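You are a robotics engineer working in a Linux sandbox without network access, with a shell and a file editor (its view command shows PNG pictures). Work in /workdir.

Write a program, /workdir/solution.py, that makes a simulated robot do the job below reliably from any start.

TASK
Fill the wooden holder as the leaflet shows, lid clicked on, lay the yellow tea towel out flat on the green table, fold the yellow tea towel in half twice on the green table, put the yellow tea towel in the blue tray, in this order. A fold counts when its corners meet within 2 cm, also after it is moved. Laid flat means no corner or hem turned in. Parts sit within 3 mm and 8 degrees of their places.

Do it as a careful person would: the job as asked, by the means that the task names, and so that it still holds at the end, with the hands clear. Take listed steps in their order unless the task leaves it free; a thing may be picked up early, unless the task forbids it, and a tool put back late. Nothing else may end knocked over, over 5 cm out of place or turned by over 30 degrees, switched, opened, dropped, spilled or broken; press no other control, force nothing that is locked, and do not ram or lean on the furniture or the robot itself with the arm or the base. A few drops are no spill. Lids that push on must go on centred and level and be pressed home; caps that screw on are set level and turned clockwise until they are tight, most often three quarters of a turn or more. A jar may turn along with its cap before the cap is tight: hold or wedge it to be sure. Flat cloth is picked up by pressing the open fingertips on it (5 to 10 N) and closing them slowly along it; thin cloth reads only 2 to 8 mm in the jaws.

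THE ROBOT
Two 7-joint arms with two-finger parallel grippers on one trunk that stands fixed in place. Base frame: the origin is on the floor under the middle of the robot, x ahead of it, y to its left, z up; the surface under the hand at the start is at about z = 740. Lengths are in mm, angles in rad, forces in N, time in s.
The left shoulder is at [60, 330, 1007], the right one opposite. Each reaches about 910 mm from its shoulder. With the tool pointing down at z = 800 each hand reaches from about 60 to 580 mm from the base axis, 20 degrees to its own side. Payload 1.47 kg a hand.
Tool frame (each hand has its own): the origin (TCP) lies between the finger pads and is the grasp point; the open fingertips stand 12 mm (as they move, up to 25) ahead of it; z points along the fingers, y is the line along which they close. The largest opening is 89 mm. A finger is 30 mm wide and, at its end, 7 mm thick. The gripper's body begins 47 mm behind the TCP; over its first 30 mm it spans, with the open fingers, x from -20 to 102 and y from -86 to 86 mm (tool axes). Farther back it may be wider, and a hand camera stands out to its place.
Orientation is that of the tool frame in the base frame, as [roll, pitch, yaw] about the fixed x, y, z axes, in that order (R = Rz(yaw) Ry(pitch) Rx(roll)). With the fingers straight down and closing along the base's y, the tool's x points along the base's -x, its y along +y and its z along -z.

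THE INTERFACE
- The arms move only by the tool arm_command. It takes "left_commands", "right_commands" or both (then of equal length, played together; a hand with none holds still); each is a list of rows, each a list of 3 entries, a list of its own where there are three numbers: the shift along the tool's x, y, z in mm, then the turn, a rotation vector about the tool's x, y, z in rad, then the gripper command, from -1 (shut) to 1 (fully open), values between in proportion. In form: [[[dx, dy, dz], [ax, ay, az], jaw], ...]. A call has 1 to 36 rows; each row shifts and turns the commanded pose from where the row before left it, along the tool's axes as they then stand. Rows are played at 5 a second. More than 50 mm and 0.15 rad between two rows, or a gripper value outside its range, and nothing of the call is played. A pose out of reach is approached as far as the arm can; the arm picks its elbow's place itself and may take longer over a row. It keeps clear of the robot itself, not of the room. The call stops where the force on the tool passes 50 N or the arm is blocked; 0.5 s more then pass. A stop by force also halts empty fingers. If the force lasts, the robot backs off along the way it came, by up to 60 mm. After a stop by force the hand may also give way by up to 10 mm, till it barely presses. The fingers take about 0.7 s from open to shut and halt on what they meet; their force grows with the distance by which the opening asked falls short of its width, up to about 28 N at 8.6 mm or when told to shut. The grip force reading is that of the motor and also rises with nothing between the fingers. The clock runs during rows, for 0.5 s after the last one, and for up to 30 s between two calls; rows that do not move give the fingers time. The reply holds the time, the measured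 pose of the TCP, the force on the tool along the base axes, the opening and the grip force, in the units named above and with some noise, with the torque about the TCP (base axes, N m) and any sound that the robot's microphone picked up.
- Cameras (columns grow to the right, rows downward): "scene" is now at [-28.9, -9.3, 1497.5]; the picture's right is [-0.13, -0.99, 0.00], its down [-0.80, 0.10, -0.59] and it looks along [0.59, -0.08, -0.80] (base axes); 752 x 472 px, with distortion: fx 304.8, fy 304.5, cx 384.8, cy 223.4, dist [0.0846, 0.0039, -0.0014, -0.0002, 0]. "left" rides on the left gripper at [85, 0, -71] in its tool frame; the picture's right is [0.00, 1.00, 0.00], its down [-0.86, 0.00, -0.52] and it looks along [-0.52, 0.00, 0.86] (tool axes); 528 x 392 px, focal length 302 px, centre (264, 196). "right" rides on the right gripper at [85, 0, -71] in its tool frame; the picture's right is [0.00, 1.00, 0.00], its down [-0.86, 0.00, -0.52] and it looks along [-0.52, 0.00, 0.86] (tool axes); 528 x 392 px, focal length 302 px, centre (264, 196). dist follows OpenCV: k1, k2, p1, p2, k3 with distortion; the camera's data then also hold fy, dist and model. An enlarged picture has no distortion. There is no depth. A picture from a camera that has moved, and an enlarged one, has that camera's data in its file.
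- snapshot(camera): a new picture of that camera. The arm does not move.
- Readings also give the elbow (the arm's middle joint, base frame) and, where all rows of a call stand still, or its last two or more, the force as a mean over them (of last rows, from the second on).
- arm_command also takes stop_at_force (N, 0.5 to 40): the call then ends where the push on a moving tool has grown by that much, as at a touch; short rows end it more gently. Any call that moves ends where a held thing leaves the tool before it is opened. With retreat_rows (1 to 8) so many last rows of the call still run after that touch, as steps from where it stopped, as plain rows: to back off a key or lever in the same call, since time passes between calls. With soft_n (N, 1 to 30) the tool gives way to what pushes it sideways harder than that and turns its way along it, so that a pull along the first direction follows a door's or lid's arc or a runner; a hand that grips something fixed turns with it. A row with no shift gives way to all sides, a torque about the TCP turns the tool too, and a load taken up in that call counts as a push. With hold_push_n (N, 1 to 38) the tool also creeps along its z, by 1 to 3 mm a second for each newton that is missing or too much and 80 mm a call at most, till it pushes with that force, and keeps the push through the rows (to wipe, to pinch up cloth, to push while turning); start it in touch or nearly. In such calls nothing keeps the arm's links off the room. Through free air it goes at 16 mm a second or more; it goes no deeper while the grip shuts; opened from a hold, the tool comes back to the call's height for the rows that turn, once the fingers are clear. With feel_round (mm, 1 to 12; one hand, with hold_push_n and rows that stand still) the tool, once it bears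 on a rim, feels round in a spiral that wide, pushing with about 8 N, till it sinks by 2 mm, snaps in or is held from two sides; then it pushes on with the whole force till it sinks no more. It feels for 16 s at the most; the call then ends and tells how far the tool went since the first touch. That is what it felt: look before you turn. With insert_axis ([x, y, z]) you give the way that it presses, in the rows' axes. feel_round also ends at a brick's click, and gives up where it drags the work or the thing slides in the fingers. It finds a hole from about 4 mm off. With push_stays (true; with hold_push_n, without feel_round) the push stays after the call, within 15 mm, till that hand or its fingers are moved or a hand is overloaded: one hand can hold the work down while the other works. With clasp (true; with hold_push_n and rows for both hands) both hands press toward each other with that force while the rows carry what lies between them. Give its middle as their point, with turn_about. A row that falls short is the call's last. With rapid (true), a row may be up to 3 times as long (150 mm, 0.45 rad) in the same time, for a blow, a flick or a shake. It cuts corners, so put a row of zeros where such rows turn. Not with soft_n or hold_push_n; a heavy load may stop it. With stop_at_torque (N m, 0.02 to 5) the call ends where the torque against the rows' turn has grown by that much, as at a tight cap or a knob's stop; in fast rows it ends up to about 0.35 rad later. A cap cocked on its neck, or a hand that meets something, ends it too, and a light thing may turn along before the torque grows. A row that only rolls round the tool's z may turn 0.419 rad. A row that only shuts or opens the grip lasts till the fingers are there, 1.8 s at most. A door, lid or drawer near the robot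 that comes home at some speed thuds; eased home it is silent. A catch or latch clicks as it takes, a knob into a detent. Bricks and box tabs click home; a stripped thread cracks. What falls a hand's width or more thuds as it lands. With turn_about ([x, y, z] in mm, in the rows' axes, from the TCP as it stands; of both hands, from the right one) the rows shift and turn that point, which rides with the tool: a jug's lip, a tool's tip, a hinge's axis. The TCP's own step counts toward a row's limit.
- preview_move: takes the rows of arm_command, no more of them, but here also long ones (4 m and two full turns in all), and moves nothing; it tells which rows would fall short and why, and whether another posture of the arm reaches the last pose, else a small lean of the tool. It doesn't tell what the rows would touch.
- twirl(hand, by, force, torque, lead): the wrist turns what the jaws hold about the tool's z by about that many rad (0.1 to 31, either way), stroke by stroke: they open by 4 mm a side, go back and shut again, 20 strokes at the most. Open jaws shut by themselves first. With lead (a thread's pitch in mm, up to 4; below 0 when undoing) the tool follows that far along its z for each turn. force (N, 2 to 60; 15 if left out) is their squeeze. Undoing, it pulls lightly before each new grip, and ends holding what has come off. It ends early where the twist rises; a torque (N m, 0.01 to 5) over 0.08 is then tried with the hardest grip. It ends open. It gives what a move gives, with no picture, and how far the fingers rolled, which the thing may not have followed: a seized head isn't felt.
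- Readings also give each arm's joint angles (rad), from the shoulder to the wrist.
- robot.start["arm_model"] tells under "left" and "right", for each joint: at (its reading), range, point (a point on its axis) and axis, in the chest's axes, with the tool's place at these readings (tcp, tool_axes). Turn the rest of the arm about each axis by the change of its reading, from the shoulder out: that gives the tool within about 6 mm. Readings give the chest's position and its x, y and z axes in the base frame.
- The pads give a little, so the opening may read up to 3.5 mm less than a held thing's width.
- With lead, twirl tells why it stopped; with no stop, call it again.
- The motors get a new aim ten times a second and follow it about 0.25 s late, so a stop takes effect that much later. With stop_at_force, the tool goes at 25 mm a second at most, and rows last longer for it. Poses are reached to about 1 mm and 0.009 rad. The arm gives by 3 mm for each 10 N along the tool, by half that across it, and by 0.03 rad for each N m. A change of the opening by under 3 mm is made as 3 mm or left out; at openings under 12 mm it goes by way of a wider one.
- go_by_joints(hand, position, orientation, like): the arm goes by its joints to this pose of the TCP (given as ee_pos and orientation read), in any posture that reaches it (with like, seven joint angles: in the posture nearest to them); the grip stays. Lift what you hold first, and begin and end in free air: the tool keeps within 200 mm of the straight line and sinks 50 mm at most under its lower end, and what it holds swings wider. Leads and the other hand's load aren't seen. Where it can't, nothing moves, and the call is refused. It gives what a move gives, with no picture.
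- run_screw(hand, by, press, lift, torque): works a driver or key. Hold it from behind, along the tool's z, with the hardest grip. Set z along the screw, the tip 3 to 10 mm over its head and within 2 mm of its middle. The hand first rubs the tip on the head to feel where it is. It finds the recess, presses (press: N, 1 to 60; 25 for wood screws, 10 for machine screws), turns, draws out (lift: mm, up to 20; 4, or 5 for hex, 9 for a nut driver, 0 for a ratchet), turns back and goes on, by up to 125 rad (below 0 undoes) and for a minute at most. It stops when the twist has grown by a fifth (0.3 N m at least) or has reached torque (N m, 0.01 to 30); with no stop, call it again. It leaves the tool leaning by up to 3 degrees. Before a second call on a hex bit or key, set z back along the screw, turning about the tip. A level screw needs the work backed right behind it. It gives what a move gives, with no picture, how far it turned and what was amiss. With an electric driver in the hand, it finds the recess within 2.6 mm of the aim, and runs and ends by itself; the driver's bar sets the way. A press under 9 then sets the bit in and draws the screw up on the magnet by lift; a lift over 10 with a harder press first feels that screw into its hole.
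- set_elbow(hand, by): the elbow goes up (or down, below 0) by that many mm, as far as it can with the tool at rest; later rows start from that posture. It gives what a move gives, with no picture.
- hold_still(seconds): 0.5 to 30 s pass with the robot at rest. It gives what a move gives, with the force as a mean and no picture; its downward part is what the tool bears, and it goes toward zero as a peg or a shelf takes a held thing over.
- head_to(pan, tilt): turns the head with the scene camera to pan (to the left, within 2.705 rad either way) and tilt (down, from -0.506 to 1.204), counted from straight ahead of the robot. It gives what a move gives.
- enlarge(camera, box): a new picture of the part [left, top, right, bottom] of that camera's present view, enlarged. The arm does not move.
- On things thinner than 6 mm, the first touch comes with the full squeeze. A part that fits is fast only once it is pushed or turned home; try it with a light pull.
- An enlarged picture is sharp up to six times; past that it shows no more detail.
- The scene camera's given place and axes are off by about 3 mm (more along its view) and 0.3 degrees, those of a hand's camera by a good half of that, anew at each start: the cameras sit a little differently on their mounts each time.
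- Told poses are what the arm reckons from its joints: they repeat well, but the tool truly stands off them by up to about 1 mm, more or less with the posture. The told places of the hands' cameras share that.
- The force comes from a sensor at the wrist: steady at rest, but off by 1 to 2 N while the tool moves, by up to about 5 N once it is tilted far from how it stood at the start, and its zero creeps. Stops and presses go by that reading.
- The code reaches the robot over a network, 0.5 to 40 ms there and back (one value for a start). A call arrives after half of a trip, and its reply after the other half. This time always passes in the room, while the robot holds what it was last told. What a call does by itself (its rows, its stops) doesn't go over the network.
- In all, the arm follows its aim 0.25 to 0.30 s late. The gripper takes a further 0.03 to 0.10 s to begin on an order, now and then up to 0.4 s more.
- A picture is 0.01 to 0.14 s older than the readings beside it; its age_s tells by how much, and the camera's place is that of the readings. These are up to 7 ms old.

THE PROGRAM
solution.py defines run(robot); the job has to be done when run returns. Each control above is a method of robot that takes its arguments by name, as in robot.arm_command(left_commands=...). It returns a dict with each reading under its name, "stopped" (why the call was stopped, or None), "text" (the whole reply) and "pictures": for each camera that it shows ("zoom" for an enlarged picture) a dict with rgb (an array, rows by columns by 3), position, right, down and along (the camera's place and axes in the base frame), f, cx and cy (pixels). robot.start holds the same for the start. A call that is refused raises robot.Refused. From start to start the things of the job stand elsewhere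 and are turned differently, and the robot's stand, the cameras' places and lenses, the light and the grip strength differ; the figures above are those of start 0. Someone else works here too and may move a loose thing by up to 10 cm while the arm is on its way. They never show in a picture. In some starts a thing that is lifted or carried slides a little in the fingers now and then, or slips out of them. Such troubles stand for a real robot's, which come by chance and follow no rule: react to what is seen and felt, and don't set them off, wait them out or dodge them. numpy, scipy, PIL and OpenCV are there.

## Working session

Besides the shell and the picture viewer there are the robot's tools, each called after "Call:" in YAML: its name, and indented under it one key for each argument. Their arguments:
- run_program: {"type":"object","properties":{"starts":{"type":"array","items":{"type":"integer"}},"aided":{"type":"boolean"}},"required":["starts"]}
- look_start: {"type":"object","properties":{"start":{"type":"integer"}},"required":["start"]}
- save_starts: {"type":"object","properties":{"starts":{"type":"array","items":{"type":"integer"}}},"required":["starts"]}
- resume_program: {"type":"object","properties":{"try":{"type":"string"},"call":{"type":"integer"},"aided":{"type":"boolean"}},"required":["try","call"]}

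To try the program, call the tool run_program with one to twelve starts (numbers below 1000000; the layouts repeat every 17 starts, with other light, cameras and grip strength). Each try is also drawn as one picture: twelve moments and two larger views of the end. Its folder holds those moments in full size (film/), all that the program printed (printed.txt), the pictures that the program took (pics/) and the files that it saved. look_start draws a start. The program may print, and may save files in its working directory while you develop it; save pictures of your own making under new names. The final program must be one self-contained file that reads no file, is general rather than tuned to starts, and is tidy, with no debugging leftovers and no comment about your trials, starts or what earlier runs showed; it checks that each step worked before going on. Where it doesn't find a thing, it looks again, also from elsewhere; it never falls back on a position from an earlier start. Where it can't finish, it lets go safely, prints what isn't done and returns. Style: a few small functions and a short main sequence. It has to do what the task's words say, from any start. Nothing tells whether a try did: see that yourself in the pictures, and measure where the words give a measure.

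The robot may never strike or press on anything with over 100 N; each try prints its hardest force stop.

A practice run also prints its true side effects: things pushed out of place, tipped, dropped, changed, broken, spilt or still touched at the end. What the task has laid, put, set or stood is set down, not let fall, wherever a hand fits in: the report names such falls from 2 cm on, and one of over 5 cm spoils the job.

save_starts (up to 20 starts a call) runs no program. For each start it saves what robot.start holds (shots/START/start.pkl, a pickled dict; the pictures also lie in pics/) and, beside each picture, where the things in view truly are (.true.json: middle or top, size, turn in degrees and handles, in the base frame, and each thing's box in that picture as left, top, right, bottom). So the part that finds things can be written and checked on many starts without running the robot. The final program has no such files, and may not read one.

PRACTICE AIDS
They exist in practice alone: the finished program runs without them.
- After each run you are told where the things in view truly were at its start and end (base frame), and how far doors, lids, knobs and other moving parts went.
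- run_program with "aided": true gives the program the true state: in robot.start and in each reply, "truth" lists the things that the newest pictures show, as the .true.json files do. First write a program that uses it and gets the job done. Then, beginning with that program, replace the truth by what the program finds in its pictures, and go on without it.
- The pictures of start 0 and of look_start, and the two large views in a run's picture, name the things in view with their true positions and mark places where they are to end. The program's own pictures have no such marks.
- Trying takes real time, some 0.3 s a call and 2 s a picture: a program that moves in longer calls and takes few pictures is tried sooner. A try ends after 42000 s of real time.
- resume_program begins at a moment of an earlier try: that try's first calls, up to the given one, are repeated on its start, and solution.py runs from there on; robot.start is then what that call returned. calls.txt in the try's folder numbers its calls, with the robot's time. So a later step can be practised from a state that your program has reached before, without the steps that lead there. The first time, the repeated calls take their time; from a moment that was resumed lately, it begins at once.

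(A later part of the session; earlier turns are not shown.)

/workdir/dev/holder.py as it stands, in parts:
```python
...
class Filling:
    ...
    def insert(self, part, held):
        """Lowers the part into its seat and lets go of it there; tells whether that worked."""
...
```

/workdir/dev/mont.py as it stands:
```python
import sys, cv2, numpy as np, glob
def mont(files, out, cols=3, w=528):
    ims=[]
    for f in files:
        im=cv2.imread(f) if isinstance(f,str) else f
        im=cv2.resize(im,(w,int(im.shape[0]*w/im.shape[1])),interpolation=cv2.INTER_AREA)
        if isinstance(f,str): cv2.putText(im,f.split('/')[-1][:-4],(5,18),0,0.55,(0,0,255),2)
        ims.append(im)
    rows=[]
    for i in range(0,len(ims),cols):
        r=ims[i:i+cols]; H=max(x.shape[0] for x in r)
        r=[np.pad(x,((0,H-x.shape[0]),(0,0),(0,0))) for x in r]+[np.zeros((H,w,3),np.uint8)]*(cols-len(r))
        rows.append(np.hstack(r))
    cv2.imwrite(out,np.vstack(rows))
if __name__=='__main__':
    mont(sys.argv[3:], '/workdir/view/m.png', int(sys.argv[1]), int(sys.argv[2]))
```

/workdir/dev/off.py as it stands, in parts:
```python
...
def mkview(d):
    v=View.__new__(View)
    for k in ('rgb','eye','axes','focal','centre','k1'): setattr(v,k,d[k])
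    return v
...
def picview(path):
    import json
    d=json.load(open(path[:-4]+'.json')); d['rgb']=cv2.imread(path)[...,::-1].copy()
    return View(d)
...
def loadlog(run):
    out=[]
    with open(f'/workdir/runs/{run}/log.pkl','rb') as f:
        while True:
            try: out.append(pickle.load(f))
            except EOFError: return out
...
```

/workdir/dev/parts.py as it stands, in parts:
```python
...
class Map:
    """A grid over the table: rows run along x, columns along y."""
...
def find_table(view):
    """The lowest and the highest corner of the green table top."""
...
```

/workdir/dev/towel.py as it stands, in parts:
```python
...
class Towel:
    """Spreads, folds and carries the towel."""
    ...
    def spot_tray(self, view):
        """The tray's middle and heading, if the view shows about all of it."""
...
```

```bash
cd /workdir; sed -n 140,270p dev/parts.py; cat dev/fit.py
```

```text
def holder_edges(view, filled):
    """The board's outline and the rims of the holes that are still empty."""
    tint, bright, holes = 80 * tints(view)[0], channel(view, [1, 0, 0]), []
    for part in STAMPS + [POT]:
        if part not in filled:
            points, ways = rim(part.foot[::-1] + part.seat[:2], HOLDER[2])
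            holes.append((bright, points + np.cross([0, 0, 1], ways), ways))

    def edges(p):
        points, ways = silhouette(view, p, [prism(box(*HOLDER[:2]), 2, HOLDER[2])])
        straight = (abs(points[:, :2]) < np.array(HOLDER[:2]) / 2 - 10).any(1)
        straight &= ~covered(view, placed(p, points), [placed(p, CONE)], 3)
        return [(tint, points[straight], ways[straight])] + holes

    return edges


def spot_parts(view, grid, part):
    """Places on the table where the picture suggests a part of this kind, best first."""
    colour = colours(view)
    if part.kind == "stamp":
        stem = np.mean([grid.layer(view, colour["red"], TABLE + z) for z in range(3, 50, 5)], axis=0)
        above = grid.layer(view, colour["red"], TABLE + 50)
        return grid.peaks(grid.ring_mean(stem, 0, 6) - 0.3 * grid.ring_mean(above, 9, 12), 0.68, 20)
    z, radius = TABLE + part.height, part.width / 2
    if part.kind == "ring":
        bright = grid.layer(view, view.rgb.min(2), z)
        ridge = np.clip(ndimage.white_tophat(bright, 5) / 20, 0, 1)
        score = grid.ring_mean(ridge, radius - 2, radius + 0.3) - grid.ring_mean(ridge, radius - 7, radius - 4)
        return grid.peaks(score * grid.ring_mean(grid.layer(view, colour["green"], z), 0, radius - 4), 0.3, 20)
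    if part.kind == "pot":
        red, pale = grid.layer(view, colour["pink"], z), grid.layer(view, colour["pale"], z)
        return grid.peaks(grid.ring_mean(red, 0, 12) * grid.ring_mean(pale, 14.5, 17), 0.4, 20)
    blue, green = grid.layer(view, colour["blue"], z), grid.layer(view, colour["green"], z)
    return grid.peaks(grid.ring_mean(blue, 0, 18) * grid.ring_mean(green, 26, 32), 0.35, 30)


def fit_loose(view, part, xy):
    """Pose of the part if it stands near xy, and how well the picture agrees."""
    guess = pose(xy, TABLE, 0)
    if part.kind == "stamp":
        tint, red = channel(view, [1, -1.6, 0]), colours(view)["reddish"]
        knob = [np.vstack([prism(circle(7), 30, 48), at_height(circle(5), 50)])]
        guess = fit_pose(view, lambda p: [(tint, *silhouette(view, p, knob))], guess, [3, 3, 0, 0, 0, 0])[0]

        def overlap(p):
            mask = np.zeros(red.shape, np.uint8)
            cv2.fillConvexPoly(mask, cv2.convexHull(np.int32(view.pixels(placed(p, solids_of(part)[0])))), 1)
            return red[mask > 0].sum()

        turns = np.arange(0, 2 * np.pi / part.sides, 0.1) if part.sides else [0]
        guess = max((pose(guess, TABLE, turn) for turn in turns), key=overlap)
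    slack = 0.6 if part.kind == "ring" else 0.2  # blur widens a thin, bright rim
    return fit_pose(view, part_edges(view, part), guess, [3, 3, 1.5, 0.2 * bool(part.sides), 0, 0], slack=slack)


def stencil(view, part, p):
    """The pixels where the part shows its colour at this pose."""
    shape = np.zeros(view.rgb.shape[:2], np.uint8)
    if part.kind == "ring" and not is_lying(p):
        top = at_height(circle(part.width / 2 - 0.8), part.height)
        return cv2.polylines(shape, [np.int32(view.pixels(placed(p, top)).round())], True, 1, 2)
    for solid in solids_of(part):
        cv2.fillConvexPoly(shape, cv2.convexHull(np.int32(view.pixels(placed(p, solid)).round())), 1)
    return shape


def fit_fallen(view, part, xy, reach, holder, others, lying):
    """Pose of a part that stands, leans or else lies within reach of xy, and how well the picture agrees."""
    colour, spread = colours(view), np.ones((9, 9), np.uint8)
    ridge = np.clip(ndimage.white_tophat(view.rgb.min(2), 5) / 20, 0, 1) * (1 - 0.5 * colour["warm"])
    pale = colour["pale"] & (view.rgb.max(2) > 60)
    sign = np.float32({"ring": pale if lying else ridge, "stamp": colour["red"], "lid": colour["blue"],
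                       "pot": pale | colour["pink"]}[part.kind])
    for other, p in others:
        sign[cv2.dilate(stencil(view, other, p), spread[:7, :7]) > 0] = 0
    cells = np.indices(sign.shape)[::-1].transpose(1, 2, 0)
    near = np.linalg.norm(view.on_plane(cells, TABLE + 20) - xy, axis=-1) < reach
    board = holder[:2] + turned(box(*HOLDER[:2]), holder[3])

    def best_place(tilt, way, z, around):
        p = pose(around, 0, way, tilt * heading(way))
        points = np.vstack(solids_of(part)) @ frame(p).T
        foot = points[points[:, 2] < points[:, 2].min() + 1].mean(0)
        p[2] = TABLE + z - foot[2]
        on_board = np.zeros(sign.shape, np.uint8)
        cv2.fillConvexPoly(on_board, np.int32(view.pixels(at_height(board - foot[:2], p[2]))), 1)
        shape = cv2.getRectSubPix(stencil(view, part, p), (161, 161), view.pixels(p[:3]).round().tolist())
        band = cv2.dilate(shape, spread) - shape
        score = cv2.filter2D(sign, -1, shape / (shape.sum() + 1) - band / (band.sum() + 1)) * (near & (on_board == (z > 0)))
        p[:2] = view.on_plane(np.unravel_index(score.argmax(), score.shape)[::-1], p[2])
        return score.max(), p

    def merit(fit):
        shape = stencil(view, part, fit[0])
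        return fit[1] * (sign * shape).sum() / (shape.sum() + 1) * (1 - 0.2 * np.linalg.norm(fit[0][4:]))

    lies = product([np.pi / 2] if lying else [0, 0.2, 0.4, 0.6, 0.9], np.arange(0, 6.2, np.pi / (6 + 6 * lying)), [0, 18, 40])
    guesses = [best_place(*lie, best_place(*lie, xy)[1]) for lie in lies if lie[0] or not lie[1]]
    edges, leeway = part_edges(view, part), [5, 5, 8, 0.5 * bool(part.sides), 0.2, 0.2]
    fits = [fit_pose(view, edges, p, leeway, (), (3, 2, 1.5, 0.8)) for _, p in sorted(guesses, key=lambda g: -g[0])[:12]]
    return max(((p, share * (p[2] > TABLE - 15)) for p, share in fits), key=merit)


def spot_holder(view, grid, filled):
    """The holder's pose from a picture that shows all of it, or None."""
    colour = colours(view)
    green = grid.layer(view, colour["green"], TABLE + 14)
    wood = grid.layer(view, (colour["warm"] | colour["red"]) & ~colour["yellow"], TABLE + 14)
    turns = np.radians(np.arange(0, 180, 5))

    def beyond(offsets, turn):
        return (abs(turned(offsets, -turn)) - np.array(HOLDER[:2]) / 2).max(-1)

    scores = np.array([grid.mean_in(wood - green, lambda d: beyond(d, turn) < 0, 135)
                       + grid.mean_in(green - wood, lambda d: abs(beyond(d, turn) - 10) < 6, 155) for turn in turns])
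    for xy in grid.peaks(scores.max(0), 0.7, 60)[:3]:
        turn = turns[np.argmax([grid.value(score, [xy])[0] for score in scores])]
        guess = fit_pose(view, holder_edges(view, STAMPS + [POT]), pose(xy, TABLE, turn), [5, 5, 0, 0.1, 0, 0],
                         reaches=(12, 8, 5))[0]
        fits = [fit_pose(view, holder_edges(view, filled), guess + [0, 0, 0, flip, 0, 0], [5, 5, 3, 0.1, 0, 0])
                for flip in (0, np.pi)]
        p, share = max(fits, key=lambda fit: fit[1])
        if share > 0.5 and abs(p[2] - TABLE) < 20:
            return p
    return None


# ---------------------------------------------------------------- fitting shapes to pictures

def circle(radius, count=40):
    return radius * heading(np.arange(count) * 2 * np.pi / count).T


def box(length, width):
    return np.array([[1, 1], [-1, 1], [-1, -1], [1, -1]]) * [length / 2, width / 2]


def prism(outline, low, high):
    return np.vstack([at_height(outline, low), at_height(outline, high)])


def along_sides(corners, spacing):
    """Points along a closed polygon, and the direction of the side at each."""
    points, ways = [], []
    for a, b in zip(corners, np.roll(corners, -1, axis=0)):
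        count = max(1, int(np.linalg.norm(b - a) / spacing))
        points += [a + (b - a) * (k + 0.5) / count for k in range(count)]
        ways += [unit(b - a)] * count
    return np.array(points), np.array(ways)


def covered(view, points, solids, margin):
    """Which points lie, in the picture, within margin pixels of one of the convex solids."""
    hulls = [cv2.convexHull(view.pixels(solid).astype(np.float32)) for solid in solids]
    return np.array([any(cv2.pointPolygonTest(hull, (float(u), float(v)), True) > -margin for hull in hulls)
                     for u, v in view.pixels(points)], bool)


def silhouette(view, p, solids):
    """Points and directions along the outline of convex solids at pose p, in their own frame."""
    points, ways = [], []
    for k, solid in enumerate(solids):
        order = cv2.convexHull(view.pixels(placed(p, solid)).astype(np.float32), clockwise=True, returnPoints=False)
        on, way = along_sides(solid[order[:, 0]], 1.5)
        free = ~covered(view, placed(p, on), [placed(p, other) for other in solids[:k] + solids[k + 1:]], 3)
        points.append(on[free])
        ways.append(way[free])
    return np.vstack(points), np.vstack(ways)


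def sample(image, pixels):
    """The image at the pixels; NaN outside of it."""
    pixels = np.asarray(pixels, np.float32)
    flat = pixels.reshape(-1, pixels.shape[-2], 2)
    values = cv2.remap(np.float32(image), flat[..., 0], flat[..., 1], cv2.INTER_LINEAR, borderValue=(np.nan,) * 4)
    return values.reshape(pixels.shape[:-1] + image.shape[2:])


def find_edges(view, image, points, ways, reach):
    """Near each point, the pixel where the image drops most from the left of the way to its right."""
    pixels = view.pixels(points)
    tangent = view.pixels(points + ways * 0.1) - pixels
    normal = tangent[:, ::-1] * [-1, 1] / (np.linalg.norm(tangent, axis=1, keepdims=True) + 1e-9)
    span = reach * view.focal[0] / np.linalg.norm(points.mean(0) - view.eye) + 1.5
    offsets = np.arange(-span - 1, span + 1.01, 0.25)
    profile = sample(image, pixels[:, None] + offsets[:, None] * normal[:, None])
    drop = np.nan_to_num(profile[:, :-8] - profile[:, 8:])
    best = (drop * (1 - 0.4 * (offsets[4:-4] / span) ** 2)).argmax(1)
    around = np.clip(best[:, None] + np.arange(-6, 7), 0, drop.shape[1] - 1)
    peak = np.take_along_axis(drop, around, 1)
    weight = np.maximum(peak - 0.6 * peak[:, 6:7], 0) + 1e-9
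    shift = (weight * offsets[4:-4][around]).sum(1) / weight.sum(1)
    return pixels + shift[:, None] * normal, normal, peak[:, 6], np.isfinite(profile).all(1)


def fit_pose(view, edges, guess, leeway, blinds=(), reaches=(5, 3, 1.5, 0.8), slack=0.2):
    """Shifts a model till its edges lie on the picture's; gives its pose and the share of edges that agree.

    edges(p) lists (image, points, directions); leeway is how far each of the six numbers may be off.
    """
    p, free = guess.copy(), np.array(leeway) > 0
    scale = view.focal[0] / np.linalg.norm(guess[:3] - view.eye)
    for reach in reaches:
        found = []
        for image, points, ways in edges(p):
            pixels, normals, strength, inside = find_edges(view, image, placed(p, points), ways @ frame(p).T, reach)
            seen = inside & ~covered(view, placed(p, points), blinds, 0)
            found.append(np.column_stack([points, pixels, normals, strength])[seen])
        found = np.vstack(found)
        clear = found[found[:, 7] > 4]
        if len(clear) < 12:
            return guess, 0.0

        def misses(values):
            p[free] = values
            return ((view.pixels(placed(p, clear[:, :3])) - clear[:, 3:5]) * clear[:, 5:7]).sum(1) / scale

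        def cost(values):
            soft = misses(values) / (0.2 * reach)
            soft = np.sign(soft) * np.sqrt(np.log1p(soft ** 2))
            return np.concatenate([soft, (values - guess[free]) / np.array(leeway)[free]])

        off = misses(least_squares(cost, p[free], x_scale=np.array(leeway)[free], max_nfev=15).x)
    return p, (abs(off) < slack + 0.4 / scale).sum() / len(found)


def channel(view, weights):
    return cv2.GaussianBlur(view.rgb.astype(np.float32) @ np.float32(weights), (0, 0), 0.8)
```

```bash
cd /workdir; cat dev/m19.py dev/m13.py dev/off.py; ls runs/050_start121/pics | sed -n 1,400p | tr '\n' ' ' | cut -c1-1500; sed -n 183,232p runs/050_start121/calls.txt | cut -c1-120
```

```text
from off import *
# usage: m19.py cols width run:lo:hi[:tagprefix] ... : raw kept pictures
ims=[]
for a in sys.argv[3:]:
    run,lo,hi,*tag=a.split(':')
    for d in loadlog(run):
        if int(lo)<=d['n']<=int(hi) and 'rgb' in d and (not tag or any(d['tag'].startswith(t) for t in tag[0].split(','))):
            im=bgr(d['rgb'])
            if d['tag'].startswith('peek') and im.shape[1]>700: im=cv2.resize(im[40:400,150:630],None,fx=1.5,fy=1.5,interpolation=cv2.INTER_CUBIC)
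            cv2.putText(im,f"{run[9:]}:{d['n']} {d['tag']}",(5,22),0,.7,(0,0,255),2); ims.append(im)
mont(ims,'/workdir/view/m.png',int(sys.argv[1]),int(sys.argv[2]))
from off import *
def draw_cloth(v,c,truth=None,res=1.25,text=''):
    g=c.grid; im=np.uint8(np.nan_to_num(sample(v.rgb,v.pixels(at_height(g.xy,741)))))[...,::-1].copy()
    pts=g.xy[c.mask]
    def px(p): return tuple(int(x) for x in ((np.array(p[:2])-g.low)/g.cell)[::-1].round())
    if len(pts)<10: return im[::-1,::-1].copy()
    for p in c.outline()[::3]: cv2.circle(im,px(p),0,(255,0,255),-1)
    for k in c.corners: cv2.line(im,px(k.xy),px(k.xy+18*heading(k.outward)),(0,0,255) if k.quality>.4 else (255,0,0),2)
    if truth is not None:
        for p in truth: cv2.circle(im,px(p),5,(0,0,0),1)
    lo=np.maximum(((pts.min(0)-50-g.low)/g.cell).astype(int),0); hi=((pts.max(0)+50-g.low)/g.cell).astype(int)
    im=im[lo[0]:hi[0],lo[1]:hi[1]][::-1,::-1].copy()
    for k in c.corners:
        if k.quality>.1:
            u,w=px(k.xy+25*heading(k.outward)); cv2.putText(im,f'{k.quality:.2f}'[1:],(im.shape[1]-1-(u-lo[1])-12,im.shape[0]-1-(w-lo[0])+4),0,.45,(255,255,255),1)
    cv2.putText(im,text,(3,14),0,.5,(255,255,255),1)
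    return im
def sheet(ims,cols,out='/workdir/view/m.png',k=1.0):
    ims=[cv2.resize(i,None,fx=k,fy=k,interpolation=cv2.INTER_AREA) for i in ims]; rows=[]
    for i in range(0,len(ims),cols):
        r=ims[i:i+cols]; H=max(x.shape[0] for x in r); rows.append(np.hstack([np.pad(x,((0,H-x.shape[0]+3),(0,3),(0,0))) for x in r]))
    W=max(r.shape[1] for r in rows); cv2.imwrite(out,np.vstack([np.pad(r,((0,0),(0,W-r.shape[1]),(0,0))) for r in rows]))
if __name__=='__main__':
    ims=[]
    for run in ('008_start8','008_start12'):
        for d in loadlog(run):
            if d['tag'] in('released zoom','flat zoom','pile','corner','tip'):
                v=mkview(d); t0=time.time(); c=Cloth(v,(280,-400),(900,450)); T=np.array(d['truth']['own_corners'])
                print(d['tag'],round(time.time()-t0,2),[(round(k.quality,2),int(np.linalg.norm(T[:,:2]-k.xy,axis=1).min()),k.faults) for k in c.corners if k.quality>.12])
                ims.append(draw_cloth(v,c,T))
    sheet(ims,5)
import pickle, sys, glob, os, time
sys.path.insert(0,'/workdir/dev')
from mont import mont
for _f in ('base','fit','parts','holder','cloth','towel'):
    if os.path.exists(f'/workdir/dev/{_f}.py'): exec(compile(open(f'/workdir/dev/{_f}.py').read(),_f+'.py','exec'))
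def mkview(d):
    v=View.__new__(View)
    for k in ('rgb','eye','axes','focal','centre','k1'): setattr(v,k,d[k])
    return v
def load(run):
    return pickle.load(open(f'/workdir/runs/{run}/log.pkl','rb'))
def picview(path):
    import json
    d=json.load(open(path[:-4]+'.json')); d['rgb']=cv2.imread(path)[...,::-1].copy()
    return View(d)
def bgr(im): return np.ascontiguousarray(im[...,::-1])
def rectify(v,c,half,z,res,yaw=0):
    hx,hy=(half,half) if np.isscalar(half) else half
    xs=np.arange(-hx,hx,res)+res/2; ys=np.arange(-hy,hy,res)+res/2
    G=np.stack(np.meshgrid(xs,-ys),-1)
    P=at_height(turned(G,yaw)+np.array(c[:2]),z)
    px=v.pixels(P).astype(np.float32)
    return cv2.remap(v.rgb,px[...,0],px[...,1],cv2.INTER_CUBIC)
def dots(im,px,col=(0,255,255),k=1):
    for u,v in np.reshape(px,(-1,2)):
        if abs(u)<5000 and abs(v)<5000: cv2.circle(im,(int(round(((u+.5)*k-.5)*16)),int(round(((v+.5)*k-.5)*16))),12,col,-1,cv2.LINE_AA,4)
    return im
np.set_printoptions(precision=2,suppress=True,linewidth=170)
def loadlog(run):
    out=[]
    with open(f'/workdir/runs/{run}/log.pkl','rb') as f:
        while True:
            try: out.append(pickle.load(f))
            except EOFError: return out
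def note(*a): print(*[round(float(x), 2) if isinstance(x, (float, np.floating)) else x for x in a])
def keep(*a,**k): pass
000_left.json 000_left.png 000_right.json 000_right.png 000_scene.json 000_scene.png 004_scene.json 004_scene.png 005_scene.json 005_scene.png 006_zoom.json 006_zoom.png 009_left.json 009_left.png 011_left.json 011_left.png 012_zoom.json 012_zoom.png 014_left.json 014_left.png 022_left.json 022_left.png 023_zoom.json 023_zoom.png 032_left.json 032_left.png 033_zoom.json 033_zoom.png 036_left.json 036_left.png 043_left.json 043_left.png 044_zoom.json 044_zoom.png 054_left.json 054_left.png 055_zoom.json 055_zoom.png 058_left.json 058_left.png 065_left.json 065_left.png 066_zoom.json 066_zoom.png 076_left.json 076_left.png 077_zoom.json 077_zoom.png 080_left.json 080_left.png 087_left.json 087_left.png 088_zoom.json 088_zoom.png 098_left.json 098_left.png 099_zoom.json 099_zoom.png 101_left.json 101_left.png 109_left.json 109_left.png 110_zoom.json 110_zoom.png 123_left.json 123_left.png 124_zoom.json 124_zoom.png 126_left.json 126_left.png 133_left.json 133_left.png 134_zoom.json 134_zoom.png 144_left.json 144_left.png 145_zoom.json 145_zoom.png 147_left.json 147_left.png 154_left.json 154_left.png 155_zoom.json 155_zoom.png 177_left.json 177_left.png 178_zoom.json 178_zoom.png 180_left.json 180_left.png 187_left.json 187_left.png 188_zoom.json 188_zoom.png 197_left.json 197_left.png 198_zoom.json 198_zoom.png 200_left.json 200_left.png 207_left.json 207_left.png 208_zoom.json 208_zoom.png 217_left.json 217_left.png 218_zoom.json 218_zoom.png 220_left.json 220_left.png 229_lef
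183 229.7 s arm_command
184 230.8 s arm_command
185 233.0 s arm_command
186 233.1 s snapshot
187 233.1 s enlarge
188 235.0 s arm_command
189 235.0 s snapshot
190 236.6 s arm_command
191 237.8 s arm_command
192 238.9 s arm_command
193 240.3 s arm_command
194 242.4 s arm_command
195 243.2 s arm_command
196 244.3 s arm_command
197 244.4 s snapshot
198 248.4 s arm_command
199 248.4 s snapshot
200 251.3 s enlarge
201 252.8 s arm_command
202 256.6 s arm_command
203 257.8 s arm_command
204 258.9 s arm_command
205 260.5 s arm_command
206 262.7 s arm_command
207 263.9 s arm_command
208 266.9 s arm_command
209 268.2 s arm_command
210 269.4 s arm_command
211 270.4 s arm_command
212 270.4 s snapshot
213 270.5 s enlarge
214 272.3 s arm_command
215 272.4 s snapshot
216 274.0 s arm_command
217 275.1 s arm_command
218 276.3 s arm_command
219 277.7 s arm_command
220 279.1 s arm_command
221 279.9 s arm_command
222 281.1 s arm_command
223 281.1 s snapshot
224 285.3 s arm_command
225 285.3 s snapshot
226 288.3 s enlarge
227 289.3 s arm_command
228 289.3 s snapshot
229 289.4 s enlarge
230 291.2 s arm_command
231 291.2 s snapshot
232 292.9 s arm_command
```

```bash
cd /workdir; python3 - <<'EOF'
import sys,glob; sys.path.insert(0,'dev')
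from off import *
P='/workdir/runs/050_start121/pics/'
z=sorted(glob.glob(P+'*_zoom.png'))
names=[p.split('/')[-1] for p in z]
print(names[18:34])
ims=[]
for n in names[20:28]:
    im=cv2.imread(P+n); cv2.putText(im,n,(5,22),0,.7,(0,0,255),2); ims.append(im)
mont(ims,'/workdir/view/m.png',4,350)
EOF
```

```text
['208_zoom.png', '218_zoom.png', '232_zoom.png', '247_zoom.png', '261_zoom.png', '264_zoom.png', '273_zoom.png', '296_zoom.png', '328_zoom.png', '377_zoom.png', '381_zoom.png', '390_zoom.png', '412_zoom.png', '443_zoom.png', '492_zoom.png', '496_zoom.png']
```

View /workdir/view/m.png

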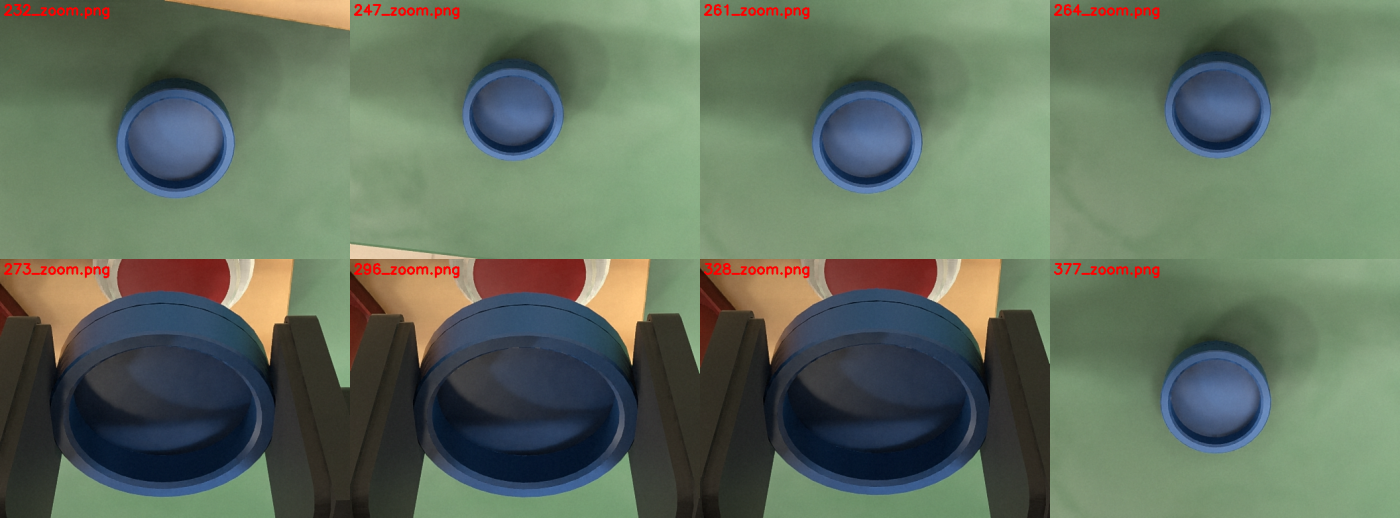

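```bash
cd /workdir; for s in 120 123 125 127 130; do echo == $s; grep -h "NUDGED" runs/050_start$s/notes.txt | cut -c1-200; done; python3 - <<'EOF'
import sys,glob; sys.path.insert(0,'dev')
from off import *
run='050_start120'
last=None
for d in loadlog(run):
    if 'low' in d:
        v=mkview(d)
        print(d['n'],d['tag'],end=' | ')
print()
EOF
sed -n '/PART1/,$p' runs/050_start120/notes.txt | grep -E "HOLD|NUDGED|place|stopped|ASTRAY|SLID|STAGE|SOUND|NOT" | cut -c1-150 | head -70
```

```text
== 120
[222 281s] NUDGED (array([ 614.26, -291.46]), np.float64(-0.27214575565164)) [-18.55 -67.52   0.4   -0.    -0.     0.  ] [0.4 0.5 0.1]
== 123
[230 335s] NUDGED (array([ 613.59, -292.28]), np.float64(-0.30288485116581265)) [-21.78 -68.79   0.2   -0.    -0.01   0.01] [0.8 1.2 0.8]
== 125
[282 378s] NUDGED (array([ 597.85, -351.32]), np.float64(-0.4366272230564321)) [-29.85 -64.89   0.1    0.     0.     0.  ] [0.9 1.  0.1]
== 127
[246 328s] NUDGED (array([ 496.31, -304.76]), np.float64(0.13381100540744573)) [  8.57 -62.59   0.1    0.    -0.     0.  ] [-0.2  1.7  1.9]
== 130
[282 463s] NUDGED (array([ 692.37, -487.39]), np.float64(0.336674744998962)) [ 22.1  -67.96   0.21   0.01   0.     0.  ] [-0.3  1.4  0.3]
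212 observe | 219 observe | 226 observe | 249 observe | 261 observe | 285 observe | 305 observe | 317 observe | 335 observe | 353 observe | 369 observe | 392 observe | 411 observe | 431 observe | 449 observe | 469 observe | 489 observe | 507 observe | 527 observe | 541 observe | 555 observe | 577 fold1 | 579 observe | 599 observe | 620 observe | 634 observe | 651 observe | 665 observe | 679 observe | 693 observe | 715 fold1 | 755 fold2 | 757 observe | 777 observe | 796 observe | 
[212 261s] HOLD loose flip - 2.2 l0.6 [668.0, 104.0] miss 28 r0.0 [498.0, -109.0] miss 45
[215 267s] NOT DOWN [np.float64(26.49000000000001)]
[219 271s] place [547.71  -5.  ] -0.03 -7.79
[222 281s] NUDGED (array([ 614.26, -291.46]), np.float64(-0.27214575565164)) [-18.55 -67.52   0.4   -0.    -0.     0.  ] [0.4 0.5 0.1]
[226 284s] HOLD loose flip - 2.28 l0.6 [668.0, 105.0] miss 27 r0.1 [473.0, -59.0] miss 14
[249 339s] HOLD hem flip l 4.81 l1.0 [452.0, -30.0] miss 37 r1.0 [562.0, -202.0] miss 45 [-1.1  0.   0. ] [-0.94  0.    0.  ]
[255 353s] NOT DOWN [np.float64(2.25), np.float64(27.75)]
[261 361s] HOLD loose flip - 0.65 l0.1 [633.0, 44.0] miss 40 r0.1 [567.0, -255.0] miss 43
[285 429s] HOLD hem flip r 3.63 r1.0 [435.0, -64.0] miss 37 l1.0 [637.0, 94.0] miss 35 [0.64 0.32 0.24] [0.66 0.   0.  ]
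[305 487s] HOLD hem same r 3.41 r1.0 [386.0, -146.0] miss 38 l1.0 [634.0, -157.0] miss 120 [-0.12  0.4  -0.05] [-0.19  0.25 -0.05]
[311 502s] NOT DOWN [np.float64(2.0914201584014336), np.float64(26.38037935338332)]
[317 510s] HOLD hem same - 2.26 l1.0 [408.0, 33.0] miss 40 r1.0 [681.0, 20.0] miss 85 [-0.01  0.4  -0.  ] [-0.04  0.05 -0.  ]
[335 562s] HOLD hem flip l 7.92 l1.0 [496.0, 101.0] miss 34 r1.0 [477.0, -130.0] miss 76 [-1.63  0.    0.  ] [-1.7  0.   0. ]
[353 612s] HOLD hem flip l 7.06 l1.0 [441.0, 61.0] miss 32 r1.0 [377.0, -135.0] miss 158 [1.03 0.   0.  ] [1.27 0.   0.  ]
[369 640s] HOLD loose flip - 1.25 l0.3 [633.0, 0.0] miss 30 r0.1 [483.0, -284.0] miss 39
[392 706s] HOLD hem flip l 5.73 l1.0 [455.0, 48.0] miss 36 r1.0 [470.0, -141.0] miss 166 [-1.54  0.    0.  ] [-1.23  0.    0.  ]
[411 761s] HOLD hem same lr 8.19 l1.0 [469.0, 61.0] miss 35 r1.0 [671.0, -14.0] miss 32 [-0.4   0.37 -0.16] [-0.37  0.    0.  ]
[431 820s] HOLD hem same l 6.52 l1.0 [391.0, 96.0] miss 36 r1.0 [666.0, 77.0] miss 152 [-0.07  0.4  -0.03] [-0.06  0.15 -0.01]
[449 883s] HOLD hem same lr 8.34 l1.0 [421.0, 59.0] miss 36 r1.0 [653.0, 2.0] miss 24 [-0.21  0.39 -0.08] [-0.23  0.    0.  ]
[469 941s] HOLD hem flip lr 9.41 l1.0 [416.0, 121.0] miss 34 r1.0 [380.0, -139.0] miss 39 [-1.68  0.    0.  ] [-1.7  0.   0. ]
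[489 997s] HOLD hem same l 7.12 l1.0 [417.0, 85.0] miss 37 r1.0 [689.0, 61.0] miss 97 [-0.06  0.4  -0.02] [-0.11  0.2  -0.02]
[507 1051s] HOLD hem same l 8.83 l1.0 [431.0, 72.0] miss 35 r1.0 [684.0, -9.0] miss 30 [-0.26  0.39 -0.1 ] [-0.54  0.    0.  ]
[527 1109s] place [547.71 -15.  ] 0.0 -1.0
[527 1109s] place [547.71 -15.  ] 0.0 -1.0
[534 1123s] SLID [-35.36  23.38] 0.06 [array([-38.35,  19.2 ,   0.9 ,   0.06,   0.01,  -0.  ]), array([-25.01,  20.46,   1.3 ,   0.06,   0.01,   0.  ]
[541 1132s] place [547.71 -15.  ] 0.0 -1.0
[541 1132s] place [547.71 -15.  ] 0.0 -1.0
[548 1146s] SLID [-9.15  0.87] 0.01 [array([-6.92, -0.32,  0.9 ,  0.01,  0.  ,  0.  ]), array([-4.6 ,  1.47,  1.4 ,  0.01,  0.01,  0.  ])] [array([ 1.
[555 1154s] place [547.71 -15.  ] 0.0 -1.0
[555 1154s] STAGE 1
[569 1189s] place [470.21  25.  ] -0.2 5.95
[579 1206s] HOLD hem flip lr 7.88 l1.0 [401.0, 167.0] miss 34 r1.0 [362.0, -96.0] miss 29 [-1.71  0.    0.  ] [-1.73  0.    0.  ]
[599 1261s] HOLD hem flip lr 7.93 l1.0 [418.0, 107.0] miss 33 r1.0 [394.0, -158.0] miss 38 [-1.59  0.    0.  ] [-1.69  0.    0.  ]
[609 1294s] place [547.71 -15.  ] 0.0 -1.0
[620 1319s] place [547.71 -10.  ] 0.0 -6.0
[620 1319s] place [547.71 -10.  ] 0.0 -6.0
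[627 1335s] SLID [110.21   7.91] -0.01 [array([111.12,   5.34,   1.  ,  -0.01,  -0.  ,  -0.01]), array([112.09,   7.63,   1.7 ,  -0.01,   0.  ,   0.  
[634 1344s] place [547.71 -10.  ] 0.0 -6.0
[634 1344s] HOLD hem same - 4.19 l1.0 [338.0, 119.0] miss 38 r1.0 [572.0, 117.0] miss 194 [0.02 0.4  0.01] [-0.01  0.    0.  ]
[651 1386s] place [547.71 -10.  ] 0.0 -6.0
[651 1386s] place [547.71 -10.  ] 0.0 -6.0
[658 1401s] SLID [ 8.93 -8.38] -0.01 [array([10.77, -8.64,  1.1 , -0.  ,  0.01, -0.  ]), array([ 9.2 , -5.15,  1.4 , -0.01,  0.01,  0.  ])] [array([-1
[665 1409s] place [547.71 -10.  ] 0.0 -6.0
[665 1409s] place [547.71 -10.  ] 0.0 -6.0
[672 1422s] SLID [ 2.22 -8.01] -0.01 [array([ 4.6 , -7.43,  1.2 , -0.01,  0.01, -0.  ]), array([ 1.78, -4.44,  1.4 , -0.01,  0.01, -0.  ])] [array([-0
[679 1431s] place [547.71 -10.  ] 0.0 -6.0
[679 1431s] place [547.71 -10.  ] 0.0 -6.0
[686 1445s] SLID [-0.78 -6.66] -0.01 [array([ 1.94, -5.64,  1.1 , -0.01,  0.  ,  0.  ]), array([ 0.04, -3.66,  1.5 , -0.01,  0.01,  0.01])] [array([-0
[693 1453s] STAGE 1
[707 1488s] place [470.21  20.  ] -0.2 5.95
[715 1505s] STAGE 2
[744 1550s] place [436.46  20.  ] 0 15.0
[757 1568s] HOLD hem flip r 3.09 r1.0 [395.0, -71.0] miss 194 l1.0 [393.0, 131.0] miss 17 [-1.47  0.    0.  ] [-1.58  0.    0.  ]
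[777 1621s] HOLD hem flip r 3.06 r1.0 [516.0, -33.0] miss 41 l1.0 [731.0, 56.0] miss 46 [0.91 0.25 0.32] [0.37 0.14 0.05]
[786 1653s] LOST [2.5, 0.0] stopped in row 25 (left hand): the held thing left the tool; the commanded pose is now the measured one
[789 1658s] place [547.71 -15.  ] 0.0 -1.0
```

```bash
cd /workdir; grep -n -B6 -A6 "ASTRAY" runs/050_start122/notes.txt | cut -c1-330 | head -40
```

```text
266-[730 1573s] OBSERVE area 42 [143. 151. 218. 219.] [0.82, 0.14, 0.14, 0.07] [[590, 25, 750], [356, -57, 741], [421, -133, 741], [426, -162, 741]] open 0.28 top 786.0 sides [248. 100.  29. 249.] diag [232. 126.]
267-[730 1573s] folded? 0 False [0.0, 0.07, 0.14, 0.14] 2937.5
268-[730 1573s] place [515.66 -90.  ] 0.0 15.0
269-[730 1573s] HOLD loose flip - 2.11 l0.8 [388.0, -60.0] miss 31 r0.1 [556.0, -149.0] miss 130
270-[735 1586s] PINCHED left 46 0 8 ok [2.6] [-0.09  0.01 -0.01]
271-[741 1600s] PINCHED right 56 0 8 ok [4.8] [-1.16  0.    0.  ]
272:[743 1609s] ASTRAY 63.58 {'left': array([-11.66, -16.21, -60.37,   0.24,   0.14,  -0.03]), 'right': array([ 28.84,  -7.69, -45.37,   0.18,  -0.07,  -0.01])} stops so far: 1
273-[743 1609s] stopped None
274:[744 1610s] ASTRAY 174.46 {'left': array([ -10.03, -164.52,  -57.19,    0.22,    0.14,   -0.42]), 'right': array([ 24.2 , 141.27, -41.89,   0.15,  -0.07,   0.37])} stops so far: 1
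275:[745 1611s] ASTRAY 62.55 {'left': array([-12.46, -11.74, -60.17,   0.24,   0.14,  -0.02]), 'right': array([ 20.54, -10.26, -35.47,   0.14,  -0.05,  -0.01])} stops so far: 1
276-[745 1611s] stopped None
277-[746 1611s]   stretched 180.83 205 [[464, -108, 1075], [387, 64, 1162], [388, -162, 1083], [395, -187, 1099]] open 0.14 top 1216.0 sides [208. 239.  30. 108.] diag [ 94. 259.]
278:[748 1619s] ASTRAY 209.2 {'left': array([-196.36,    0.26,   72.13,    0.01,    0.  ,    0.  ]), 'right': array([-193.56,   -0.43,   71.53,    0.  ,    0.  ,    0.  ])} stops so far: 1
279-[748 1619s] stopped None
280-[748 1619s]    release at [array([364.41, 140.26,  88.13]), array([367.21, -41.23,  87.55])]
281-[754 1631s] OBSERVE area 32 [274. 132. 228.  76.] [0.26, 0.2, 0.13, 0.11, 0.06] [[453, -6, 741], [325, 174, 741], [328, -55, 751], [305, -115, 744]] open 0.22 top 804.0 sides [221. 229.  65. 184.] diag [135. 290.]
282-[754 1631s] folded? 0 False [0.2, 0.11, 0.06, 0.26] 3701.56
283-[754 1631s] place [515.66 -90.  ] 0.0 15.0
284-[754 1631s] HOLD loose flip - 0.59 l0.2 [341.0, 145.0] miss 33 r0.1 [316.0, -81.0] miss 29
```

```bash
cd /workdir; python3 - <<'EOF'
import sys,glob; sys.path.insert(0,'dev')
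from off import *
import json
P='/workdir/runs/050_start120/pics/'
z=sorted(glob.glob(P+'*_scene.png'))
class R: pass
v=picview(z[1]); table=find_table(v); print(table)
t=Towel.__new__(Towel); t.grid=Map(table[0]-40,table[1]+40,4)
for p in z:
    v=picview(p); r=t.spot_tray(v)
    if r: print(p[-13:-10], r[0].round(), round(np.degrees(r[1])), end=' | ')
EOF
echo; sed -n 740,750p runs/050_start122/calls.txt; ls runs/050_start122; tail -3 runs/050_start122/printed.txt
```

```text
(array([ 322.63, -587.  ]), array([1014.,  604.]))
000 [ 613. -286.] -16 | 004 [ 613. -286.] -16 | 005 [ 613. -286.] -15 | 244 [ 613. -286.] -16 | 245 [ 613. -286.] -16 | 252 [ 613. -286.] -16 | 259 [ 596. -320.] -10 | 277 [ 509. -286.] 2 | 285 [ 507. -289.] 0 | 298 [ 508. -286.] 2 | 317 [ 509. -286.] 2 | 346 [ 508. -288.] 2 | 358 [ 508. -288.] 2 | 370 [ 507. -286.] 2 | 389 [ 506. -286.] 2 | 429 [ 504. -286.] 2 | 447 [ 506. -286.] 2 | 455 [ 507. -291.] 0 | 466 [ 507. -291.] 0 | 475 [ 509. -286.] 2 | 487 [ 509. -286.] 2 | 505 [ 508. -286.] 2 | 514 [ 509. -286.] 2 | 534 [ 507. -293.] 0 | 545 [ 506. -286.] 2 | 572 [ 507. -291.] 0 | 586 [ 509. -286.] 2 | 600 [ 508. -287.] 2 | 615 [ 507. -289.] 0 | 622 [ 509. -286.] 2 | 624 [ 509. -286.] 2 | 644 [ 507. -291.] 0 | 665 [ 508. -287.] 2 | 679 [ 509. -286.] 2 | 697 [ 509. -286.] 2 | 711 [ 509. -286.] 2 | 725 [ 508. -286.] 2 | 739 [ 509. -286.] 2 | 754 [ 508. -286.] 2 | 761 [ 508. -286.] 2 | 776 [ 509. -286.] 2 | 785 [ 508. -286.] 2 | 788 [ 509. -286.] 2 | 791 [ 511. -286.] 2 | 794 [ 509. -286.] 2 | 801 [ 509. -286.] 2 | 803 [ 509. -286.] 2 | 814 [ 508. -287.] 2 | 823 [ 508. -286.] 2 | 842 [ 509. -286.] 2 | 
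740 1598.0 s arm_command
741 1599.5 s arm_command
742 1608.3 s arm_command
743 1609.2 s arm_command
744 1610.0 s arm_command
745 1610.8 s arm_command
746 1610.8 s snapshot
747 1615.4 s arm_command
748 1619.0 s arm_command
749 1620.5 s arm_command
750 1621.5 s arm_command
calls.txt
film
film.png
log.pkl
notes.txt
pics
printed.txt
solution.py
Stopped, as the towel does not lie flat. Not done: lay the towel out flat, fold it once, fold it again, put it in the tray
```

```bash
cd /workdir; python3 - <<'EOF'
import sys,glob; sys.path.insert(0,'dev')
from off import *
P='/workdir/runs/050_start120/pics/'
z=[p for p in sorted(glob.glob(P+'*_scene.png')) if 250<=int(p[-13:-10])<=286]
ims=[]
for p in z:
    im=cv2.imread(p); cv2.putText(im,p[-13:],(5,22),0,.7,(0,0,255),2); ims.append(im)
mont(ims,'/workdir/view/m.png',3,500)
EOF
awk -F'[][ ]' '$2>=222 && $2<=250' runs/050_start120/notes.txt | cut -c1-220; sed -n 222,249p runs/050_start120/calls.txt | tr '\n' ';'
```

```text
[222 281s] NUDGED (array([ 614.26, -291.46]), np.float64(-0.27214575565164)) [-18.55 -67.52   0.4   -0.    -0.     0.  ] [0.4 0.5 0.1]
[226 284s] OBSERVE area 49 [166. 312. 184. 299.] [0.61, 0.12, 0.09, 0.08, 0.06] [[480, -46, 741], [497, -190, 755], [757, 0, 741], [674, 132, 743]] open 0.33 top 796.0 sides [146. 322. 156. 263.] diag [281. 368.]
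[226 284s] HOLD loose flip - 2.28 l0.6 [668.0, 105.0] miss 27 r0.1 [473.0, -59.0] miss 14
[231 298s] PINCHED right 56 0 8 ok [6.1] [-0.25 -0.    0.  ]
[237 313s] PINCHED left 46 0 8 ok [2.5] [-1.73  0.   -0.  ]
[241 322s]   stretched 257.12 230 [[382, -203, 1129], [442, -227, 1044], [462, -16, 956], [453, 86, 1222]] open 0.15 top 1235.0 sides [107. 229. 285. 312.] diag [267. 360.]
[243 332s]    release at [array([632.06,  68.6 ,  42.5 ]), array([ 633.39, -185.96,   42.9 ])]
[249 339s] OBSERVE area 72 [301. 190. 292. 259.] [0.72, 0.18, 0.13, 0.08, 0.08] [[529, -233, 760], [525, -265, 750], [415, -24, 741], [609, 77, 759]] open 0.45 top 814.0 sides [ 34. 265. 219. 320.] diag [239. 352.]
[249 339s] folded? 0 False [0.72, 0.18, 0.08, 0.08] 3492.19
[249 339s] HOLD hem flip l 4.81 l1.0 [452.0, -30.0] miss 37 r1.0 [562.0, -202.0] miss 45 [-1.1  0.   0. ] [-0.94  0.    0.  ]
222 280.8 s arm_command;223 282.7 s arm_command;224 284.4 s go_by_joints;225 284.4 s snapshot;226 284.6 s enlarge;227 288.9 s arm_command;228 291.2 s arm_command;229 293.0 s arm_command;230 296.6 s arm_command;231 297.6 s arm_command;232 298.8 s arm_command;233 303.9 s arm_command;234 305.5 s arm_command;235 307.6 s arm_command;236 311.4 s arm_command;237 313.2 s arm_command;238 319.9 s arm_command;239 321.3 s arm_command;240 322.1 s arm_command;241 322.1 s snapshot;242 326.7 s arm_command;243 332.1 s arm_command;244 333.7 s arm_command;245 334.7 s arm_command;246 336.8 s go_by_joints;247 339.2 s go_by_joints;248 339.2 s snapshot;249 339.4 s enlarge;
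```

View /workdir/view/m.png

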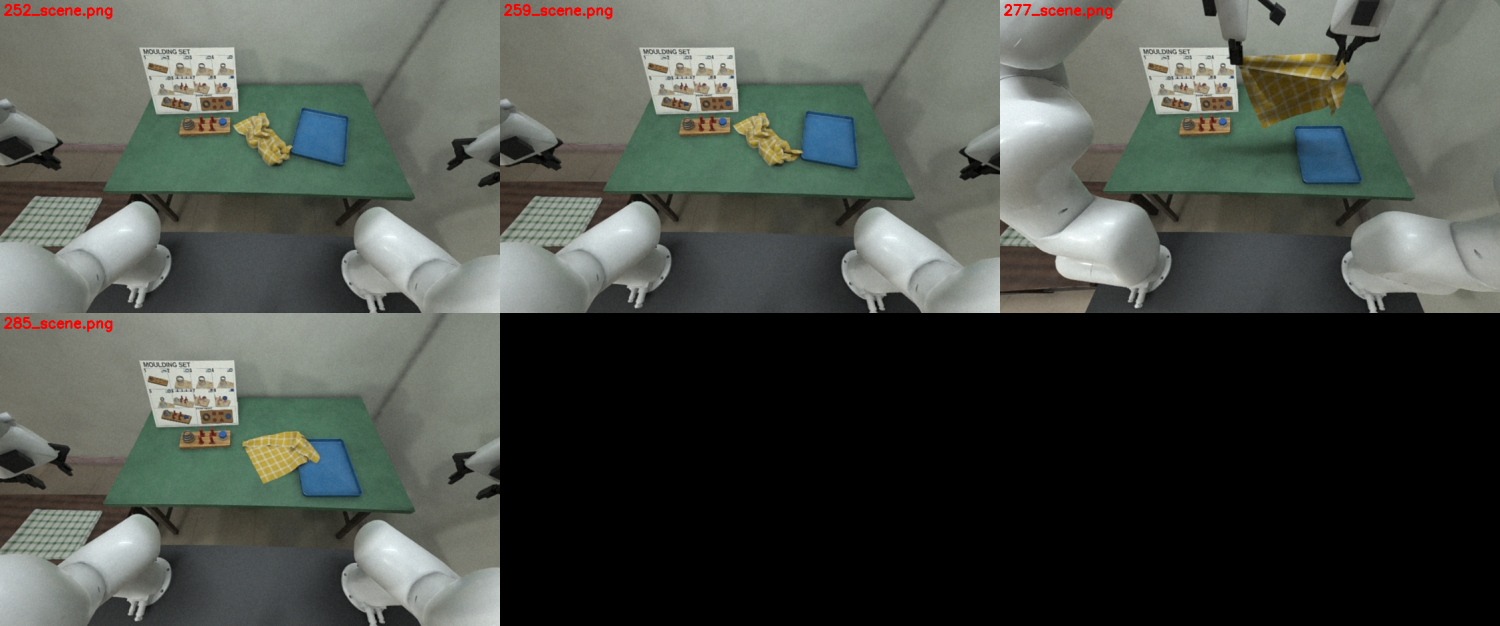

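```bash
cd /workdir; for s in 120 123 125 127 130; do echo == $s; grep -h -B2 -A3 "NUDGED" runs/050_start$s/notes.txt | cut -c1-130; grep -h " place " runs/050_start$s/notes.txt | cut -c1-60 | tail -4; done; awk -F'[][ ]' '$2>=735 && $2<=744' runs/050_start122/notes.txt | cut -c1-220; ls runs/050_start122/pics | tail -32 | tr '\n' ' '
```

```text
== 120
[219 271s] folded? 0 False [0.12, 0.05, 0.11, 0.55] 6520.31
[219 271s] place [547.71  -5.  ] -0.03 -7.79
[222 281s] NUDGED (array([ 614.26, -291.46]), np.float64(-0.27214575565164)) [-18.55 -67.52   0.4   -0.    -0.     0.  ] [0.4 0.5 
[226 284s] OBSERVE area 49 [166. 312. 184. 299.] [0.61, 0.12, 0.09, 0.08, 0.06] [[480, -46, 741], [497, -190, 755], [757, 0, 741],
[226 284s] HOLD loose flip - 2.28 l0.6 [668.0, 105.0] miss 27 r0.1 [473.0, -59.0] miss 14
[231 298s] PINCHED right 56 0 8 ok [6.1] [-0.25 -0.    0.  ]
[679 1431s] place [547.71 -10.  ] 0.0 -6.0
[707 1488s] place [470.21  20.  ] -0.2 5.95
[744 1550s] place [436.46  20.  ] 0 15.0
[789 1658s] place [547.71 -15.  ] 0.0 -1.0
== 123
[227 326s] folded? 0 False [0.73, 0.32, 0.11, 0.04] 4675.0
[227 326s] place [657.68  25.  ] 0.0 10.0
[230 335s] NUDGED (array([ 613.59, -292.28]), np.float64(-0.30288485116581265)) [-21.78 -68.79   0.2   -0.    -0.01   0.01] [0.8 1
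[234 338s] OBSERVE area 72 [265. 214. 380. 239.] [0.69, 0.13, 0.1, 0.07, 0.07] [[606, -222, 764], [541, -231, 746], [716, 165, 741
[234 338s] HOLD hem flip r 2.91 r1.0 [557.0, 19.0] miss 36 l1.0 [723.0, 134.0] miss 31 [0.61 0.33 0.23] [0.46 0.   0.  ]
[242 364s] PINCHED right+left 40 0 8 ok [2.3, 2.9] [0.61 0.32 0.23] [ 0.46 -0.    0.  ]
[373 727s] place [657.68   0.  ] 0.0 10.0
[387 753s] place [662.68   0.  ] 0.0 11.0
[401 789s] place [580.18  40.  ] -0.2 15.95
[440 858s] place [536.43 -20.  ] 0 15.0
== 125
[279 369s] folded? 0 False [0.78, 0.11, 0.06, 0.54] 4373.44
[279 369s] place [527.74 -25.  ] -0.14 6.52
[282 378s] NUDGED (array([ 597.85, -351.32]), np.float64(-0.4366272230564321)) [-29.85 -64.89   0.1    0.     0.     0.  ] [0.9 1.
[286 380s] OBSERVE area 66 [307. 201. 367. 188.] [0.75, 0.7, 0.13, 0.05, 0.02] [[365, -238, 741], [502, -294, 747], [412, 44, 741]
[286 380s] HOLD loose flip - 2.46 l0.7 [581.0, 57.0] miss 103 r0.1 [402.0, -242.0] miss 37
[291 394s] PINCHED right 56 0 8 ok [4.4] [0.23 0.   0.  ]
[500 941s] place [430.24 -15.  ] -0.2 15.95
[539 1002s] place [386.49 -75.  ] 0 15.0
[752 1553s] place [512.74 -60.  ] 0.0 15.0
[766 1593s] place [430.24 -15.  ] -0.2 15.95
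== 127
[243 320s] folded? 0 False [0.73, 0.0, 0.07, 0.1] 5689.06
[243 320s] place [510.93   0.  ] 0.0 10.0
[246 328s] NUDGED (array([ 496.31, -304.76]), np.float64(0.13381100540744573)) [  8.57 -62.59   0.1    0.    -0.     0.  ] [-0.2  
[250 331s] OBSERVE area 65 [383.  87. 334. 273.] [0.72, 0.11, 0.1, 0.06, 0.04] [[536, -140, 741], [588, -203, 741], [553, 184, 741
[250 331s] HOLD hem flip l 4.71 l1.0 [375.0, 84.0] miss 39 r1.0 [465.0, -83.0] miss 90 [-1.23  0.    0.  ] [-0.77  0.    0.  ]
[258 355s] PINCHED left+right 40 0 8 ok [2.8, 2.3] [-1.24  0.01  0.  ] [-0.77 -0.01  0.  ]
[243 320s] place [510.93   0.  ] 0.0 10.0
[440 860s] place [515.93 -25.  ] 0.0 15.0
[454 894s] place [433.43  40.  ] -0.2 15.95
[493 959s] place [389.68 -35.  ] 0 15.0
== 130
[279 453s] folded? 0 False [0.77, 0.07, 0.05, 0.42] 2206.25
[279 453s] place [ 654.78 -170.  ] 0.0 10.0
[282 463s] NUDGED (array([ 692.37, -487.39]), np.float64(0.336674744998962)) [ 22.1  -67.96   0.21   0.01   0.     0.  ] [-0.3  1.
[286 468s] OBSERVE area 87 [301. 233. 374. 272.] [0.79, 0.4, 0.07, 0.06, 0.05] [[735, 27, 741], [522, 82, 741], [410, -168, 745], 
[286 468s] HOLD hem same lr 7.94 l1.0 [533.0, 45.0] miss 38 r1.0 [759.0, -6.0] miss 40 [-0.26  0.39 -0.1 ] [-0.14  0.35 -0.05]
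[294 495s] PINCHED left+right 40 0 8 ok [2.7, 3.5] [-0.26  0.39 -0.1 ] [-0.15  0.35 -0.05]
[442 907s] place [ 659.78 -180.  ] 0.0 15.0
[456 934s] place [ 659.78 -180.  ] 0.0 14.42
[470 970s] place [577.28  40.  ] -0.2 15.95
[509 1039s] place [ 533.53 -210.  ] 0 15.0
[735 1586s] PINCHED left 46 0 8 ok [2.6] [-0.09  0.01 -0.01]
[741 1600s] PINCHED right 56 0 8 ok [4.8] [-1.16  0.    0.  ]
[743 1609s] ASTRAY 63.58 {'left': array([-11.66, -16.21, -60.37,   0.24,   0.14,  -0.03]), 'right': array([ 28.84,  -7.69, -45.37,   0.18,  -0.07,  -0.01])} stops so far: 1
[743 1609s] stopped None
[744 1610s] ASTRAY 174.46 {'left': array([ -10.03, -164.52,  -57.19,    0.22,    0.14,   -0.42]), 'right': array([ 24.2 , 141.27, -41.89,   0.15,  -0.07,   0.37])} stops so far: 1
739_scene.json 739_scene.png 742_scene.json 742_scene.png 745_scene.json 745_scene.png 752_scene.json 752_scene.png 753_zoom.json 753_zoom.png 754_scene.json 754_scene.png 755_zoom.json 755_zoom.png 765_scene.json 765_scene.png 774_scene.json 774_scene.png 775_zoom.json 775_zoom.png 791_scene.json 791_scene.png 798_scene.json 798_scene.png 799_zoom.json 799_zoom.png 814_scene.json 814_scene.png 823_scene.json 823_scene.png 824_zoom.json 824_zoom.png 
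```

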